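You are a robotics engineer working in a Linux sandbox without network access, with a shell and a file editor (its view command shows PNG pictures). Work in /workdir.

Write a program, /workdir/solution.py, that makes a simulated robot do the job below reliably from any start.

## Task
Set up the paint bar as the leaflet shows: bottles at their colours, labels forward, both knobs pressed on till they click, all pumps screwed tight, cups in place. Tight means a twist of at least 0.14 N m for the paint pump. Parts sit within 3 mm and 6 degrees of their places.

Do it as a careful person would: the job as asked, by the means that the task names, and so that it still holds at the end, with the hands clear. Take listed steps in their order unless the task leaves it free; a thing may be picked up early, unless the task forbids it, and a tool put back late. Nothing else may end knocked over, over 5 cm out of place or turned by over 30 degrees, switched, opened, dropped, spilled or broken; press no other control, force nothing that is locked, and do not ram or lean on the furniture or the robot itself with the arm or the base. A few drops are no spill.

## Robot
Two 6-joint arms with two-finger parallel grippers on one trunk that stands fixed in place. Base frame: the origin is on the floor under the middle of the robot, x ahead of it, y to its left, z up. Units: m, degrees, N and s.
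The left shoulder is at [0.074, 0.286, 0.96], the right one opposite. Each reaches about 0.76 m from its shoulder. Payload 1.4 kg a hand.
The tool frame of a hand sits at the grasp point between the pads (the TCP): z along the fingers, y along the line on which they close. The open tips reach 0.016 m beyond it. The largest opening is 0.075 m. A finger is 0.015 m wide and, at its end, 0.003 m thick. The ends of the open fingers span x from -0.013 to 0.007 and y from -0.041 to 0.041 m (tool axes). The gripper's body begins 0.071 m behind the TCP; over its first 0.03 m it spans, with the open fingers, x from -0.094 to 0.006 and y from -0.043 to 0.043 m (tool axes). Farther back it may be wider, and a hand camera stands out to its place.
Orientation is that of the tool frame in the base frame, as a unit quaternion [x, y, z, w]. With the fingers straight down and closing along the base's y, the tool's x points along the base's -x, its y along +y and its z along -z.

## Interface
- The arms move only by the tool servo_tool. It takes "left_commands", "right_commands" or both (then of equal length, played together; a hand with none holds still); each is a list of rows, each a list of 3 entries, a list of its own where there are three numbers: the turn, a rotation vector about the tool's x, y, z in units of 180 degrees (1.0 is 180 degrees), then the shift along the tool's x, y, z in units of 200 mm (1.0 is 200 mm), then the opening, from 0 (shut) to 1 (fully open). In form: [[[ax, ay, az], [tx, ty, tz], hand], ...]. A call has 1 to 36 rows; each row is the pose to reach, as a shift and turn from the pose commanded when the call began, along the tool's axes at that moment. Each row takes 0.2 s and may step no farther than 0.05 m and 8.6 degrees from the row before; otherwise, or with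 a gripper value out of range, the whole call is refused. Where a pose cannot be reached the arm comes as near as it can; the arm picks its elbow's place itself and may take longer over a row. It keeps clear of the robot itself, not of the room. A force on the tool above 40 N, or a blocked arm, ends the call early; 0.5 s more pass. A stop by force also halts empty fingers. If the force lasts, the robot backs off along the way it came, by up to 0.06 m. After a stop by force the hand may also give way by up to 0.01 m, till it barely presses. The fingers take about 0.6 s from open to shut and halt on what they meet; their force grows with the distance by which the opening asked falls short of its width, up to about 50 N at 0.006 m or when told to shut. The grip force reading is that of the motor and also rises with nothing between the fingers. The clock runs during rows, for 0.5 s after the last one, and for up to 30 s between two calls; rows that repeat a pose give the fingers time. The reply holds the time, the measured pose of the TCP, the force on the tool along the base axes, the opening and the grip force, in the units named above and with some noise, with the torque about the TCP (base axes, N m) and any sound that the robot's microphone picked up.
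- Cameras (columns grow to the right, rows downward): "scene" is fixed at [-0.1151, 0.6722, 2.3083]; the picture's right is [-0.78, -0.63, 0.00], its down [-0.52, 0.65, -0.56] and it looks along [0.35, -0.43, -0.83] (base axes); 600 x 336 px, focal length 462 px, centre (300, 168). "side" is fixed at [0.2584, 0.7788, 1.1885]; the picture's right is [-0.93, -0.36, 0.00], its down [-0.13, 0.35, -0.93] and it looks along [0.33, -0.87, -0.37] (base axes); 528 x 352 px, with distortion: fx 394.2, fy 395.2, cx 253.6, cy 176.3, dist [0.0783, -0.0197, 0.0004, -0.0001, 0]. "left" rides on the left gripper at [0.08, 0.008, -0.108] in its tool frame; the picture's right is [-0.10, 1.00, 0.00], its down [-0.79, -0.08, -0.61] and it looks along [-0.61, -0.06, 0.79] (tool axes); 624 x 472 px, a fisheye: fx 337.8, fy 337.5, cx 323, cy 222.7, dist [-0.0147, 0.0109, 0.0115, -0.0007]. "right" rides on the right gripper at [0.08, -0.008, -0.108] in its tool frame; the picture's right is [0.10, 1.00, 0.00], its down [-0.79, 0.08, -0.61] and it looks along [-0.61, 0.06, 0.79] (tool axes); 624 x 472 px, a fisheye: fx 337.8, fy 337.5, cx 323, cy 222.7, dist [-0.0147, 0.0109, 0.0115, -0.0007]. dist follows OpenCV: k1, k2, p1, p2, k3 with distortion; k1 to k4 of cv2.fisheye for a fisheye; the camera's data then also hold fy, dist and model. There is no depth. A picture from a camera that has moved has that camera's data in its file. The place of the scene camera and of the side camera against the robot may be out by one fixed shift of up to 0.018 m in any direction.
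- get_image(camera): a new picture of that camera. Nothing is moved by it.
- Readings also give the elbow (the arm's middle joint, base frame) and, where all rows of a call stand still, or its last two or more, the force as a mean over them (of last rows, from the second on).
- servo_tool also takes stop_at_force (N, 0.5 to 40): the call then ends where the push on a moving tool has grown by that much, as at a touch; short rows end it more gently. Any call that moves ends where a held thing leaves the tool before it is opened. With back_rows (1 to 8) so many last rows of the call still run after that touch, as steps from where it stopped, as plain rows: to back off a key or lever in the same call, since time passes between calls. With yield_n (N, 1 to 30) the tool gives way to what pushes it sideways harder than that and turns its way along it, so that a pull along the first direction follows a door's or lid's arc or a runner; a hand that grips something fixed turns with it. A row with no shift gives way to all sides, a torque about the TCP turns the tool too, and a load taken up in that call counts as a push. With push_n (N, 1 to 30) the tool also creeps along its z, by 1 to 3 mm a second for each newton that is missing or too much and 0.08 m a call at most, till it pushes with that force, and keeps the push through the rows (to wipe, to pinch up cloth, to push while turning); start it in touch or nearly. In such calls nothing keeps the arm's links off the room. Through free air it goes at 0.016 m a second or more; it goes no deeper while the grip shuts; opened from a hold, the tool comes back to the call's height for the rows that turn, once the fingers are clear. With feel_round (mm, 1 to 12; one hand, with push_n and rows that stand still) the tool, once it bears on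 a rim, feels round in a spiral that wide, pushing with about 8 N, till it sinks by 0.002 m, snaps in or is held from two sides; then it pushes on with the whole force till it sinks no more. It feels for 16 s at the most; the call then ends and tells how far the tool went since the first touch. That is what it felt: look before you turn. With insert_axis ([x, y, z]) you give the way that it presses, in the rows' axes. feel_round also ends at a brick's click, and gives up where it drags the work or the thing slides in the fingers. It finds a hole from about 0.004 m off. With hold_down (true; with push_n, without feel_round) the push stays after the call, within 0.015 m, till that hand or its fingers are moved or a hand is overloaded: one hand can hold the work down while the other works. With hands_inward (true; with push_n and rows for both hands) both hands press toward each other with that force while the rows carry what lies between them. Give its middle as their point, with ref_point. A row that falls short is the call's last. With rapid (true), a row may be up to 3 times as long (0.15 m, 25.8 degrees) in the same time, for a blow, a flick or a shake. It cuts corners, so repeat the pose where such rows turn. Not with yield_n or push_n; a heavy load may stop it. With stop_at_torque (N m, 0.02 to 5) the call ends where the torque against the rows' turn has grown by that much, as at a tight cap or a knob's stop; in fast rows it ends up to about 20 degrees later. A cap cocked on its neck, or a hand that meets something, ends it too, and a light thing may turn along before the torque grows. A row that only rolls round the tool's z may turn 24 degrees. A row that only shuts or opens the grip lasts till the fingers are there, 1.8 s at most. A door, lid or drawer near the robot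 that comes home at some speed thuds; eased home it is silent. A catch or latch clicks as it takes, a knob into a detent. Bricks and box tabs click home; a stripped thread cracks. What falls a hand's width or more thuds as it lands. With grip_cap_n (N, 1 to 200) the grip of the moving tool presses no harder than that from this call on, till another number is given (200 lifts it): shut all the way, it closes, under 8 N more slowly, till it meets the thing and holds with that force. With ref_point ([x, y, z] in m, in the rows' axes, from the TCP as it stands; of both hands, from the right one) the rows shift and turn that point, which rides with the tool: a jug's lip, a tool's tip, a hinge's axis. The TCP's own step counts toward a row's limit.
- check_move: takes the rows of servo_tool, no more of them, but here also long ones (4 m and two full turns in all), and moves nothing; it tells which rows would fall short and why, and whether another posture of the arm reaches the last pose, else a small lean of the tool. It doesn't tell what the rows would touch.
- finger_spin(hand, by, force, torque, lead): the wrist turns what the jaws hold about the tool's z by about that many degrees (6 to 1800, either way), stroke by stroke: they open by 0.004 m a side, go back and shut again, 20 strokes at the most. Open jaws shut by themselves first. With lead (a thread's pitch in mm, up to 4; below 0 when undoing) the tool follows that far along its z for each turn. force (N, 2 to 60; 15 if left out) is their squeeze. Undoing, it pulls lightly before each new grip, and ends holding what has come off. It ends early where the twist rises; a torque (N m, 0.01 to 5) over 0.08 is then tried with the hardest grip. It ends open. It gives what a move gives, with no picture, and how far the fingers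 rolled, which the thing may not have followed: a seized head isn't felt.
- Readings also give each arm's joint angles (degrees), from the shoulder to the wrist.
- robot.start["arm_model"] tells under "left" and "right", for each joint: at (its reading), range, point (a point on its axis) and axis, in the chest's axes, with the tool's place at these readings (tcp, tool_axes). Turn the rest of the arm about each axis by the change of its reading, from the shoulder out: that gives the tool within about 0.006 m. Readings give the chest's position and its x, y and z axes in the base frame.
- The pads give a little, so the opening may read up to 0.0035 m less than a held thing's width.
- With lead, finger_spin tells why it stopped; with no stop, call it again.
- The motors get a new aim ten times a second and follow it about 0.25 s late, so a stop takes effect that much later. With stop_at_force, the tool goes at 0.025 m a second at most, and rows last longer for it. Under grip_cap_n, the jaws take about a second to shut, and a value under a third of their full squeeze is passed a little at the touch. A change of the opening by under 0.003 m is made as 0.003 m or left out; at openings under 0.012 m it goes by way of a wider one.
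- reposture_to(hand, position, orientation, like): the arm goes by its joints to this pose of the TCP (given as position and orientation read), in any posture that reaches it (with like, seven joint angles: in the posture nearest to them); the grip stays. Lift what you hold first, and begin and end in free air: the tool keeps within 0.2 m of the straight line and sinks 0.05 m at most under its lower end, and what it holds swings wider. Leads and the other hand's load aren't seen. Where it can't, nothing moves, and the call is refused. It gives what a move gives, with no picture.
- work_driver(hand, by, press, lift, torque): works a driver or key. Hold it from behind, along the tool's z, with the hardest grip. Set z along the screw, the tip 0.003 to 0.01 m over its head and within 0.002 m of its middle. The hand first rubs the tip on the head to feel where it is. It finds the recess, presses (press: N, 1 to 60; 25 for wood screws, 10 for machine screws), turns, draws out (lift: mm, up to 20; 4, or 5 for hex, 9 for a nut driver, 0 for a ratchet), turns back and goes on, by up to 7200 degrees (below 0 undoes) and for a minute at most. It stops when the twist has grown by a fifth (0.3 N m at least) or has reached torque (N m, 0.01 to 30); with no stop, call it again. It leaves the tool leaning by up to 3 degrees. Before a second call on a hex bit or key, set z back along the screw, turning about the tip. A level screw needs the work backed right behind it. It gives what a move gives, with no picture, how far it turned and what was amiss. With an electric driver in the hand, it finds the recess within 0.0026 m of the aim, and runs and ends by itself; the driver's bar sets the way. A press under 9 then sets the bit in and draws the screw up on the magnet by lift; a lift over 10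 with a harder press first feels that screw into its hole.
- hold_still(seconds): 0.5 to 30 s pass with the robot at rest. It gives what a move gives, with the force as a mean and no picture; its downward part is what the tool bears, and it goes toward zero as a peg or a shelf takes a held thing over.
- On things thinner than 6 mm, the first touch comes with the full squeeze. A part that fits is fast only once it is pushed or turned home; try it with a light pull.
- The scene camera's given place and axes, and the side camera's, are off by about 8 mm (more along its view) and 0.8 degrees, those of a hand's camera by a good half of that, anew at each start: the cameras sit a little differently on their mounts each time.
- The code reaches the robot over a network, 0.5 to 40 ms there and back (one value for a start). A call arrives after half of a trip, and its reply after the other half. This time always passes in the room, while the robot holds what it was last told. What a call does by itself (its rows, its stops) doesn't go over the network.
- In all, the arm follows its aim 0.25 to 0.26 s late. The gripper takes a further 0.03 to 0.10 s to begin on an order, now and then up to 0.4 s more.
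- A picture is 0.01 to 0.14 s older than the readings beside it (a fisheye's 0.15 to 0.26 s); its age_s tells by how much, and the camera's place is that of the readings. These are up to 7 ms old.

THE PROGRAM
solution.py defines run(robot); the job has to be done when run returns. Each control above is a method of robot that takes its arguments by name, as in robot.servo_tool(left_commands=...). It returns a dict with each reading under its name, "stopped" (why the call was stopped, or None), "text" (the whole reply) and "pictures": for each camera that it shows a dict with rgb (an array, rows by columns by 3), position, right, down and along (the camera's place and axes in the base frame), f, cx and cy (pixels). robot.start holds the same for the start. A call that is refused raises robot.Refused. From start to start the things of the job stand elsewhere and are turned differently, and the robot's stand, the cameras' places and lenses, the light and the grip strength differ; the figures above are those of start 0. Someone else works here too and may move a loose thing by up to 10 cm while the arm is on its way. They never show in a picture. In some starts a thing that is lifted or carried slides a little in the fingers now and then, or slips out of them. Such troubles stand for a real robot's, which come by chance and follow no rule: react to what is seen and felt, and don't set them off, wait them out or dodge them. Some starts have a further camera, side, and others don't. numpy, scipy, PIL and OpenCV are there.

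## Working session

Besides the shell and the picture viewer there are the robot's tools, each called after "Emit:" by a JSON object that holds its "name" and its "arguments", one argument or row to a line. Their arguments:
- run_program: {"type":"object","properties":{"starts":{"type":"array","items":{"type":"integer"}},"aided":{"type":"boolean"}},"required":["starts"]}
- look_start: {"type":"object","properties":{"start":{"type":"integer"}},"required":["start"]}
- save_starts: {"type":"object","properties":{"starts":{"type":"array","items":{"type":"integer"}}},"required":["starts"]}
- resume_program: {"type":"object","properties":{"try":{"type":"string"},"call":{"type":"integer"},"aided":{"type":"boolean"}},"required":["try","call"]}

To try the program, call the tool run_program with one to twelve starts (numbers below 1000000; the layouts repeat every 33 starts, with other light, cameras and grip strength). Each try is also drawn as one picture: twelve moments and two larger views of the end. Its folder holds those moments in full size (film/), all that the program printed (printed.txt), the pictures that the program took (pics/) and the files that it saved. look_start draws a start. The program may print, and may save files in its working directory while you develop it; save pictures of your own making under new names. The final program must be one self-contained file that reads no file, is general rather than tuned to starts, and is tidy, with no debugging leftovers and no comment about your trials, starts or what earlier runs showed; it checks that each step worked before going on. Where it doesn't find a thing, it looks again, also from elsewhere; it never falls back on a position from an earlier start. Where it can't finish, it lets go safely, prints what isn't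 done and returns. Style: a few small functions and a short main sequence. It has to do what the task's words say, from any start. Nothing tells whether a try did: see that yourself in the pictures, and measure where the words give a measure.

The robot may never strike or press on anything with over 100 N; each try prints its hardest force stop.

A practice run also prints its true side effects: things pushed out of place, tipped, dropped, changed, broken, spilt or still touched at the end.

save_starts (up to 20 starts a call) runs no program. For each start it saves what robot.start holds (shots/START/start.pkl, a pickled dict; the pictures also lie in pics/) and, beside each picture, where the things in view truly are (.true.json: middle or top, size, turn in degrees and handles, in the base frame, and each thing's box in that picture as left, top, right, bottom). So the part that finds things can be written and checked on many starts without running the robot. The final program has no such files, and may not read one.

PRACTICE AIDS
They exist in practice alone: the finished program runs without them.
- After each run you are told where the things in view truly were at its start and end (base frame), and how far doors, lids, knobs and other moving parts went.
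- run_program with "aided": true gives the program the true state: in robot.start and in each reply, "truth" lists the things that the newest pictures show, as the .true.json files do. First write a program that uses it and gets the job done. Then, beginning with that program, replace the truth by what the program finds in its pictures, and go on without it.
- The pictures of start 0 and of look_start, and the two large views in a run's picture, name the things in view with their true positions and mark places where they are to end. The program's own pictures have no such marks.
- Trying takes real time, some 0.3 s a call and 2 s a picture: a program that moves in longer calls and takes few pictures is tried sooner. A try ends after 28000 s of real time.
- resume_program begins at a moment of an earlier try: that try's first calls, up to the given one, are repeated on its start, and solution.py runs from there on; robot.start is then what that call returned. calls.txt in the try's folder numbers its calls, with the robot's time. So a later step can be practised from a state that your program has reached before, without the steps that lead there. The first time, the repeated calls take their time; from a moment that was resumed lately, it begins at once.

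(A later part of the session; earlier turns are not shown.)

View /workdir/w/a.png

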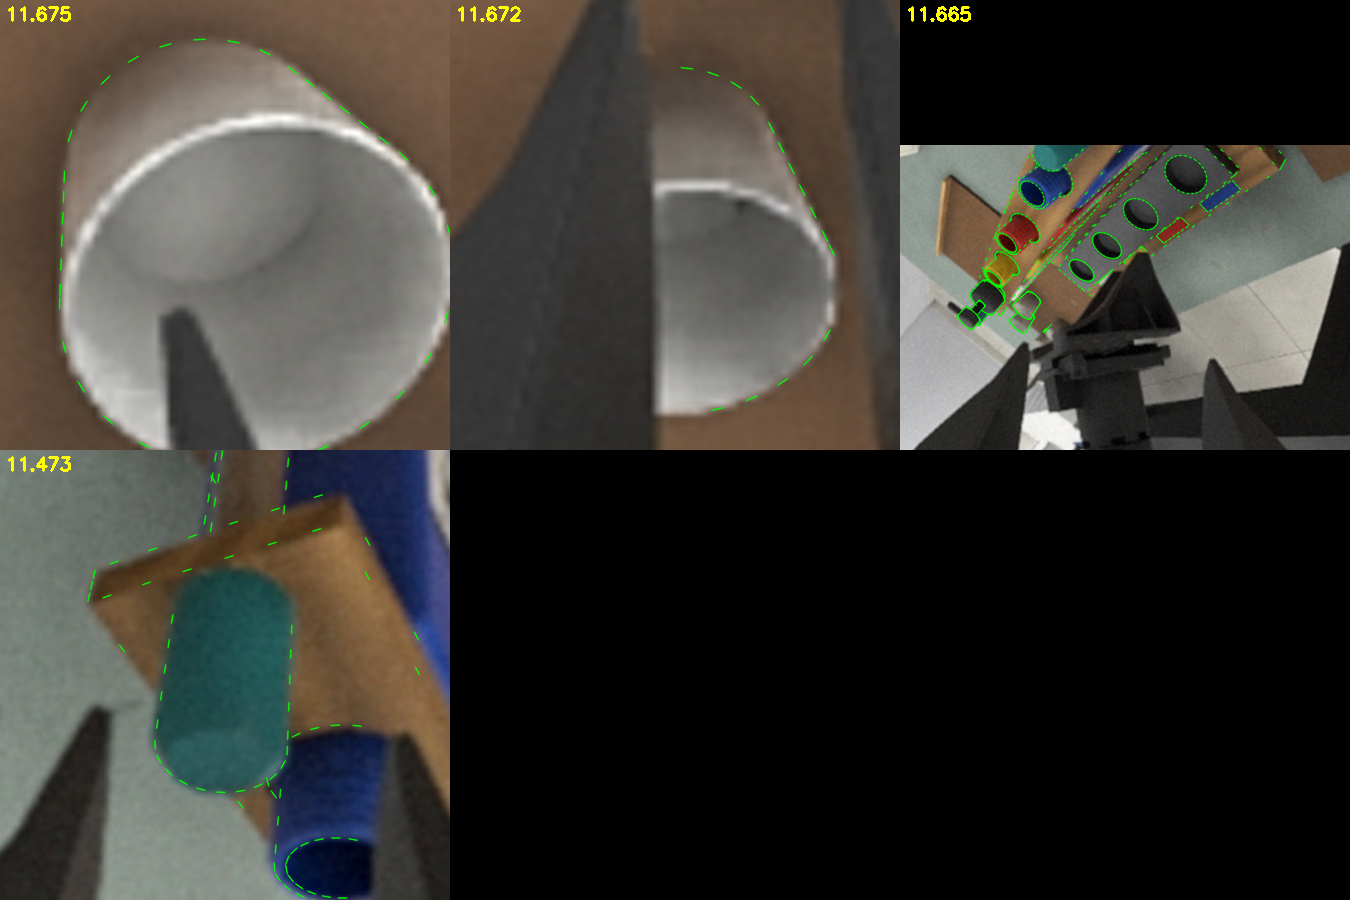

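```bash
cd /workdir; cat src/30_views.py src/50_finding.py src/15_paints.py; sed -n 133,155p src/10_geometry.py; cat src/00_head.py; cat w/dry.py
```

```text
# ---------------------------------------------------------------- pictures

def hand_parts(width):
    """The corners of the hand's convex parts in the tool frame: three for each finger, then the body."""
    slices = ((0.016, -0.002, 0.003), (-0.010, -0.026, 0.007), (-0.035, -0.050, 0.017), (-0.058, -0.094, 0.024))
    rings = [[(x, y, z) for x in (back, 0.007) for y in (width / 2, width / 2 + thick)] for z, back, thick in slices]
    parts = [np.array(a + b) * [1, way, 1] for way in (1, -1) for a, b in zip(rings, rings[1:])]
    return parts + [np.stack(grid((-0.094, 0.006), (-0.048, 0, 0.048), (-0.057, -0.09, -0.13)), 1)]


class View:
    """A picture of a hand camera, with the camera's pose and a mask of what its own hand leaves free."""

    def __init__(self, picture, width, mount):
        self.rgb, self.dist = np.ascontiguousarray(picture["rgb"]), picture["dist"]
        self.focal, self.middle = np.array([picture["f"], picture["fy"]]), np.array([picture["cx"], picture["cy"]])
        self.camera, self.table = np.eye(4), np.full(3, 140.0)
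        self.free = np.zeros(self.rgb.shape[:2], np.uint8)
        self.free[3:-3, 3:-3] = 1
        for part in hand_parts(width) if mount is not None else ():
            corners = apply(inv(mount), part)
            outline = cv2.convexHull(self.project((corners + corners[:, None]).reshape(-1, 3)).astype(np.int32))
            cv2.fillConvexPoly(self.free, outline, 0)
            cv2.polylines(self.free, [outline], True, 0, 7)

    def project(self, points):
        radius = np.hypot(points[..., 0], points[..., 1]) + 1e-9
        angle = np.minimum(np.arctan2(radius, points[..., 2]), 1.4)
        stretch = angle * np.polyval([*self.dist[::-1], 1], angle * angle) / radius
        return self.middle + self.focal * points[..., :2] * stretch[..., None]

    def pixels(self, points):
        return self.project(apply(inv(self.camera), points))

    def index(self, pixels):
        height, width = self.free.shape
        return np.clip(pixels[..., 1] + 0.5, 0, height - 1).astype(int), np.clip(pixels[..., 0] + 0.5, 0, width - 1).astype(int)

    def shows(self, pixels):
        return self.free[self.index(pixels)] > 0

    def sees(self, points, others):
        """Which of the points the picture shows, with these shapes at these poses in the way."""
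        seen = self.shows(self.pixels(points))
        seen[seen] = unhidden(self.camera[:3, 3], points[seen], others)
        return seen

    def colours(self, pixels):
        flat = pixels.reshape(len(pixels), -1, 2).astype(np.float32)
        found = cv2.remap(self.rgb, flat, None, cv2.INTER_LINEAR, borderMode=cv2.BORDER_REPLICATE)
        return found.reshape(pixels.shape[:-1] + (3,)).astype(np.float32)

    @cached_property
    def chances(self):
        """For each paint, how likely each pixel shows it (0 to 255, at half size)."""
        tints = tint(cv2.resize(self.rgb, None, fx=0.5, fy=0.5, interpolation=cv2.INTER_AREA) / np.float32(self.table), np.float32(1))
        likely = np.stack([(1 + strangeness(tints, k) / 8) ** -5.5 / PAINT_SPREAD[k].prod() for k in PAINT.values()], -1)
        return (255 * likely / (likely.sum(-1, keepdims=True) + 3)).astype(np.uint8)

    def votes(self, points, paints):
        """How well the picture agrees that the points have these paints, and whether it shows them at all."""
        rows, columns = self.index(self.pixels(points))
        shown = self.free[rows, columns]
        return self.chances[rows // 2, columns // 2, paints] * shown / 255, shown

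    def edges_near(self, pixels, normals, paints, reach):
        """The best edges across each normal: their offsets in pixels, and their merits from 0 to 1."""
        steps = np.arange(-reach - 3, reach + 4)
        line = pixels[:, None] + steps[:, None] * normals[:, None]
        sideways = np.array([-2.0, -1, 0, 1, 2])[:, None, None] * (normals[:, ::-1] * [1, -1])[:, None, None]
        colours = self.colours(line[:, None] + sideways).mean(1)
        change = norm(colours[:, 2:] - colours[:, :-2], axis=-1)
        before, here, after = change[:, 1:-3], change[:, 2:-2], change[:, 3:-1]
        inner, outer = tint(colours[:, 1:-5], self.table), tint(colours[:, 5:-1], self.table)
        contrast = np.minimum(norm((inner - outer) * [2, 2, 1], axis=-1), 2.5 * here / (colours[:, 3:-3].mean(-1) + 25))
        merits = contrast ** 2 / (contrast ** 2 + 0.15 ** 2) * (here >= before) * (here > after) * self.shows(line[:, 3:-3])
        inside = np.minimum(strangeness(inner, paints[:, None]), strangeness(tint(colours[:, :-6], self.table), paints[:, None]))
        alike = np.exp(-norm((inner - outer)[..., :2], axis=-1) / 0.08)
        merits *= np.where(paints[:, None] < 0, 0.7, (1 - 0.5 * alike) / (1 + (inside / 14) ** 2))
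        offsets = steps[3:-3] + np.clip((before - after) / (2 * (before + after - 2 * here) - 1e-6), -0.5, 0.5)
        best = np.argsort(-merits, 1)[:, :2 + reach // 4]
        return np.take_along_axis(offsets, best, 1), np.take_along_axis(merits, best, 1)

    def outline(self, shape, T, others=()):
        """The shape's visible edge points: pixels, normals, paints, and the shift along the normals for a nudge."""
        points, tangents, outwards, paints = shape.edges(apply(inv(T), self.camera[:3, 3]))
        seen = self.sees(apply(T, points), [(shape, T), *others])
        placed = apply(T, points[seen])
        pixels = self.pixels(placed)
        slopes = (self.pixels(placed[:, None] + 1e-5 * np.eye(3)) - pixels[:, None]) / 1e-5
        along, out = (np.einsum("ni,nij->nj", v[seen] @ T[:3, :3].T, slopes) for v in (tangents, outwards))
        normals = unit(along)[:, ::-1] * [1, -1]
        normals *= np.where((normals * out).sum(1) < 0, -1, 1)[:, None]
        shifts = np.einsum("nij,nj->ni", slopes, normals)
        return pixels, normals, paints[seen], np.c_[np.cross(placed - T[:3, 3], shifts), shifts]


Fit = namedtuple("Fit", "pose information pull support count")
BLUR = 0.3


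def best_step(offsets, merits, slopes, start, blur):
    """From many first guesses, the step that lays the outline on most edges."""
    tries, size = 40 if blur > 1 else 1, len(start)
    steps = start + np.random.default_rng(0).normal(size=(tries, size)) * np.linspace(0, 1.5, tries)[:, None]
    pairs = (slopes[:, :, None] * slopes[:, None]).reshape(len(slopes), -1)
    for width in np.geomspace(blur, 0.7, 9):
        near = merits * np.exp(-0.5 * ((offsets - ((steps - start) @ slopes.T)[..., None]) / width) ** 2)
        total = near.sum(-1) + 1e-9
        weights = np.minimum(total, 1) / (2 * width ** 2)
        aims = (near * offsets).sum(-1) / total + slopes @ start
        steps = np.linalg.solve((weights @ pairs).reshape(-1, size, size) + np.eye(size), ((weights * aims) @ slopes)[..., None])[..., 0]
    best = np.argmax(near.max(-1).sum(1) - 0.5 * (steps ** 2).sum(1))
    return steps[best], near[best].max(-1), aims[best]


def fit(view, shape, guess, doubt, others=()):
    """Lays the shape's outline on the picture's edges, near a guess of the given covariance.
    The step is in units of that doubt; its last entry lets blur swell or shrink the outline."""
    values, vectors = np.linalg.eigh(doubt)
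    root, step, reach = vectors * np.sqrt(np.maximum(values, 0)), np.zeros(7), 60
    while True:
        pixels, normals, paints, slopes = view.outline(shape, nudged(guess, root @ step[:6]), others)
        if len(pixels) < 8:
            return Fit(guess, np.zeros((6, 6)), np.zeros(6), 0.0, 0)
        reach = int(np.clip(3 * np.percentile(norm(slopes @ root, axis=1), 80), 3, max(reach // 2, 3)))
        offsets, merits = view.edges_near(pixels, normals, paints, reach)
        swell = np.full(len(pixels), BLUR)
        step, hits, aims = best_step(offsets - BLUR * step[6], merits, np.c_[slopes @ root, swell], step, max(reach / 4, 1))
        if reach == 3:
            weights = hits / (0.15 + 0.012 * len(hits))
            weighted = slopes.T * weights - np.outer(slopes.T @ weights, weights) / (weights.sum() + BLUR ** -2)
            return Fit(nudged(guess, root @ step[:6]), weighted @ slopes, weighted @ aims, hits.mean(), len(hits))


# ---------------------------------------------------------------- finding things

def probes(shape):
    """Points that should show the shape's paints, points round it that should not, and their weights."""
    rng, inside, outside = np.random.default_rng(0), {}, []
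    for prism in (*shape.solids, *shape.marks):
        if prism.paint in (None, "steel"):
            continue
        low = max(prism.z0, prism.z1 - 0.004) if prism.crisp else prism.z0
        points = np.c_[prism.middle + 0.75 * prism.half * rng.uniform(-1, 1, (40, 2)), rng.uniform(low, prism.z1, 40)]
        for mark in shape.marks if prism.crisp else ():
            if mark.round:
                points = points[norm(points[:, :2] - mark.middle, axis=1) > mark.corner + 0.002]
        inside.setdefault(prism.paint, []).extend(points[:int(4 + 16 / len(shape.solids) ** 2 + 80 * (2 * prism.half.max() + prism.z1 - low))])
        ring = np.concatenate([prism.ring(z, 0.007) for z in (low, (low + prism.z1) / 2, prism.z1)])
        ring = rng.permutation(ring[shape.distance(ring) > 0.006]) if len(ring) else ring
        outside += [(point, PAINT[prism.paint]) for point in ring[:int(5 + 24 / len(shape.solids) ** 2 + 120 * prism.half.max())]]
    rows = [(point, PAINT[paint], 1 / len(points) / len(inside)) for paint, points in inside.items() for point in points]
    rows += [(point, paint, -0.7 / len(outside)) for point, paint in outside]
    return [np.array(column) for column in zip(*rows)]


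def agreement(views, points, paints):
    votes, shown = np.sum([view.votes(points.astype(np.float32), paints) for view in views], 0)
    return votes / (shown + 0.3)


def distinct(poses, scores, count, shift, turn):
    """The indices of the best poses that differ from each other by this shift or turn."""
    kept, left = [], np.argsort(-scores)
    while len(left) and len(kept) < count:
        kept.append(left[0])
        same_turn = (np.einsum("nij,ij->n", poses[left, :3, :3], poses[left[0], :3, :3]) - 1) / 2 > np.cos(turn)
        left = left[~same_turn | (norm(poses[left, :3, 3] - poses[left[0], :3, 3], axis=1) > shift)]
    return kept


def hunches(views, kind, rests, spots, count):
    """Poses near the spots (x, y) at which the pictures' colours suit this kind of thing."""
    points, paints, weights = probes(kind.shape)
    keys, rng = apply(rests, np.array(kind.key[0]) / 1e3), np.random.default_rng(0)
    hits = agreement(views, np.c_[spots, np.full(len(spots), keys[0, 2])], PAINT[kind.key[1]])
    seeds = spots[[k for k in np.argsort(-hits)[:kind.seeds] if hits[k] > 0.15]]
    poses = (at(*seeds.T)[:, None] @ shifted(rests, keys * (-1, -1, 0))).reshape(-1, 4, 4)
    jitter = np.r_[rad([kind.lean ** 2 / 6, kind.lean ** 2 / 6, 3 + kind.lean]), 0.003, 0.003, min(kind.lean, 3) / 2e3]
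    for share, keep in ((4, 2500), (1, 6 * count), (1, 4 * count), (1, 3 * count), (1, 2 * count), (1, count)):
        if not len(poses):
            break
        scores = agreement(views, apply(poses, points[::share]), paints[::share]) @ weights[::share]
        poses = poses[np.argsort(-scores)[:keep] if share > 1 else distinct(poses, scores, keep, 0.014, rad(40))]
        if share == 1 and keep > count:
            steps = rng.normal(size=(24, 6)) * jitter * keep / count / 4 * (np.arange(24) > 0)[:, None]
            poses = nudged(np.tile(poses, (24, 1, 1)), np.repeat(steps, len(poses), 0))
    return poses


def label_sign(view, T, others):
    """Above zero where the bottle's front shows print, below where it is plain."""
    points = apply(T, np.stack(grid(np.linspace(-0.012, 0.012, 7), [-0.024], np.linspace(0.04, 0.072, 14)), 1))
    facing, seen = -T[:3, 1] @ unit(view.camera[:3, 3] - points[0]), view.sees(points, others).reshape(7, 14).all(1)
    if facing < 0.2 or seen.sum() < 3:
        return 0.0
    light = np.log(view.colours(view.pixels(points)).mean(-1) + 10).reshape(7, 14)[seen]
    return seen.mean() * facing * np.clip(np.median(abs(light[:, 2:] - light[:, :-2]).mean(1)) / 0.06 - 1, -1, 1)


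def hole_sign(view, T, others):
    """Above zero where the knob's lower end is dark in its middle, below where it is plain."""
    points = apply(T, np.concatenate([apply(turns(8), (radius, 0, -0.0145)) for radius in (0.0015, 0.0065)]))
    facing = -T[:3, 2] @ unit(view.camera[:3, 3] - points[0])
    if facing < 0.3 or not view.sees(points, others).all():
        return 0.0
    middle, rim = np.log(view.colours(view.pixels(points))[:, 1:].mean(-1) + 3).reshape(2, 8)
    return facing ** 2 * np.clip((np.median(rim) - middle.mean()) / 0.12 - 1, -1, 1)


def spout_sign(view, T, others):
    """Above zero where the pump's spout shows black, below where something else shows there."""
    points, eye = apply(T, np.linspace((0.015, 0, 0.031), (0.025, 0, 0.031), 5)), view.camera[:3, 3]
    seen = view.sees(points, others) & ~PUMP.hides(apply(inv(T), eye), apply(inv(T), 2 * points - eye))
    return (seen * (view.votes(points, PAINT["black"])[0] - 0.3)).mean()


# The ways round that the outline does not tell apart, and the sign that does.
SIGNS = {"knob": (pose(rot(0, [0, np.pi])), hole_sign), "pump": (turns(36), spout_sign), **dict.fromkeys(COLOURS, (turns(4), label_sign))}
FACES = {"knob": (0, 0, -1), **dict.fromkeys(COLOURS, (0, -1, 0))}


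# ---------------------------------------------------------------- colours

# Mean and spread of each paint against the table top: red over green, blue over green, brightness (as logs).
PAINTS = {
    "table": ((0.0, 0.0, -0.1), (0.03, 0.03, 0.22)),
    "tray": ((0.31, -0.22, -0.55), (0.045, 0.05, 0.22)),
    "wood": ((0.31, -0.33, -0.3), (0.05, 0.07, 0.32)),
    "slate": ((0.06, 0.055, -0.55), (0.035, 0.035, 0.33)),
    "cup": ((0.11, -0.02, -0.25), (0.05, 0.04, 0.25)),
    "teal": ((-0.55, 0.0, -0.6), (0.2, 0.07, 0.3)),
    "black": ((0.07, 0.03, -1.1), (0.05, 0.05, 0.35)),
    "white": ((0.1, 0.0, 0.17), (0.035, 0.035, 0.27)),
    "yellow": ((0.25, -1.4, -0.4), (0.08, 0.3, 0.35)),
    "red": ((1.05, -0.1, -0.75), (0.22, 0.1, 0.3)),
    "blue": ((-0.3, 0.66, -0.65), (0.15, 0.15, 0.3)),
    "steel": ((0.18, -0.11, -0.42), (0.09, 0.12, 0.3)),
}
PAINT = {name: k for k, name in enumerate(PAINTS)}
PAINT_MEAN, PAINT_SPREAD = np.array(list(PAINTS.values()), np.float32).swapaxes(0, 1)


def tint(rgb, table):
    c = np.log((rgb / table + 0.1) / 1.1)
    return np.stack([c[..., 0] - c[..., 1], c[..., 2] - c[..., 1], c.mean(-1)], -1)


def strangeness(tints, paint):
    return (((tints - PAINT_MEAN[paint]) / PAINT_SPREAD[paint]) ** 2).sum(-1)


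def table_colour(rgb):
    """The table top's colour, told from the rest by its hue against the grey of the hand."""
    pixels = rgb.reshape(-1, 3)[::7] + 1.0
    logs = np.log(pixels / (rgb[395:465, 260:360].mean((0, 1)) + 1))
    hues = logs[:, ::2] - logs[:, 1:2]
    match = (abs(hues - (-0.11, -0.03)) < (0.06, 0.08)).all(1) & (pixels[:, 1] > 70)
    return np.median(pixels[match] if match.any() else pixels, 0)


def joint_room(q):
    return np.minimum(q - JOINT_MIN, JOINT_MAX - q).min(-1)


def jacobian(side, q, point):
    """How a frame at this point of the hand is nudged by each joint: (6, 6)."""
    axes, points, _ = chain(side, q)
    return np.concatenate([axes, np.cross(axes, point - points)], 1).T


def weight_torques(side, q):
    """About what each joint has to hold of the arm's own weight."""
    axes, points, tool = chain(side, q)
    centres = np.r_[(points[1:5] + points[2:]) / 2, [apply(tool, (-0.04, 0, -0.1))]]
    moments = np.cross(centres[:, None] - points, -9.8 * UP) * np.array([1.4, 1.0, 0.45, 0.35, 0.75])[:, None, None]
    return np.tril((moments * axes).sum(-1), 1).sum(0)


def tool_pose(p, azimuth, tilt=0.0, roll=0.0):
    """Fingers down, then tilted to point towards the azimuth, then rolled."""
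    return pose(rot(2, azimuth) @ rot(1, np.pi - np.asarray(tilt)) @ rot(2, roll), p)


"""Sets up the paint bar in the leaflet's order: bottles, neck plate, knobs, pumps, cup rail, cups."""
from collections import namedtuple
from functools import cached_property

import cv2
import numpy as np
from scipy.sparse.csgraph import dijkstra
from scipy.spatial.distance import cdist
from scipy.spatial.transform import Rotation

cv2.setNumThreads(1)

# kinematic dry run, no pictures
from t12 import *
import vis
class Dry:
    def __init__(s,W): s.W=W; s.t=0; s.n=0; s.st={a.side:[forward(a.side,a.joints.q),a.width] for a in W.arms}; s.width=None
    def reply(s):
        r={'stopped':None}
        for k,(T,w) in s.st.items(): r.update({k+'_position':T[:3,3],k+'_orientation':Rotation.from_matrix(T[:3,:3]).as_quat(),k+'_width':w,k+'_contact_force':[0,0,0]})
        return r
    def servo_tool(s,**k):
        for side in SIDES:
            if rows:=k.get(side+'_commands'):
                assert len(rows)<=36; P=np.array([np.eye(4)]+[pose(Rotation.from_rotvec(np.pi*np.array(r[0])).as_matrix(),0.2*np.array(r[1])) for r in rows]); g=gap(P[:-1],P[1:])
                assert norm(g[:,:3],axis=1).max()<rad(8.6) and norm(g[:,3:],axis=1).max()<0.05,(deg(norm(g[:,:3],axis=1).max()),norm(g[:,3:],axis=1).max())
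                s.st[side]=[s.st[side][0]@P[-1],rows[-1][2]*WIDEST or s.width]; s.t+=0.5+0.2*len(rows); s.n+=1
        return s.reply()
vis.STIFFNESS=vis.STIFFNESS*1e3; vis.SLACK=vis.SLACK*1e-3; vis.note=lambda *a:0
def dry(st):
    W=get(st)[0] if isinstance(st,int) else ck(*st); R=Dry(W)
    for a in W.arms: a.robot=R; a.order,a.slack,a.trim=a.joints.q,np.zeros(6),np.zeros(6)
    for t in W.things: t.kind=KINDS[t.name]; t.shape=t.kind.shape; t.missed=False
    def look(arm,*things):
        R.t+=0.7
        for t in things:
            if t.name in FACES: t.signs=np.eye(len(t.signs))[0]*2
        return list(things)
    W.look=look; return W,R
_reach=reach_for
def reach_for(world,plan,thing):
    plan.arm.robot.width=plan.grip['width']; OUT.append('%s:%s%.1f/t%d/w%d'%(thing.name[:2],plan.arm.side[0],plan.cost,deg(np.arccos(-(thing.pose@plan.grip['pose'])[2,2])),1e3*plan.grip['width'])); _reach(world,plan,thing)
vis.reach_for=reach_for; OUT=[]
if __name__=='__main__':
    for st in map(int,sys.argv[1:]):
        W,R=dry(st); t=time.time(); OUT.clear()
        try: place_base(W)
        except Trouble as e: OUT.append(str(e).upper())
        for seat in SEATS:
            try:
                th=[x for x in W.named(seat.name) if not x.parent]
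                if not th: continue
                th=min(th,key=lambda x:x.pose[0,3]); plan=fetch(W,th,seat); OUT[-1]+='>%d'%deg(np.arccos(-(plan.place@plan.grip['pose'])[2,2])); insert(W,plan,seat); let_go(W,plan.arm,plan.grip['opening'],W.base)
            except Trouble as e:
                OUT.append(str(e).upper()); th.put(W.base,W.base.pose@seat.poses[0],spread(1,1))
                for a in W.arms: a.load=None; a.joints.stand_at(posture(a,*SURVEY[-1])); a.order=a.joints.q; R.st[a.side][0]=forward(a.side,a.order)
        print(st,' '.join(OUT),'| sim %.0f s, %d calls, cpu %.0f'%(R.t,R.n,time.time()-t),flush=True)
```

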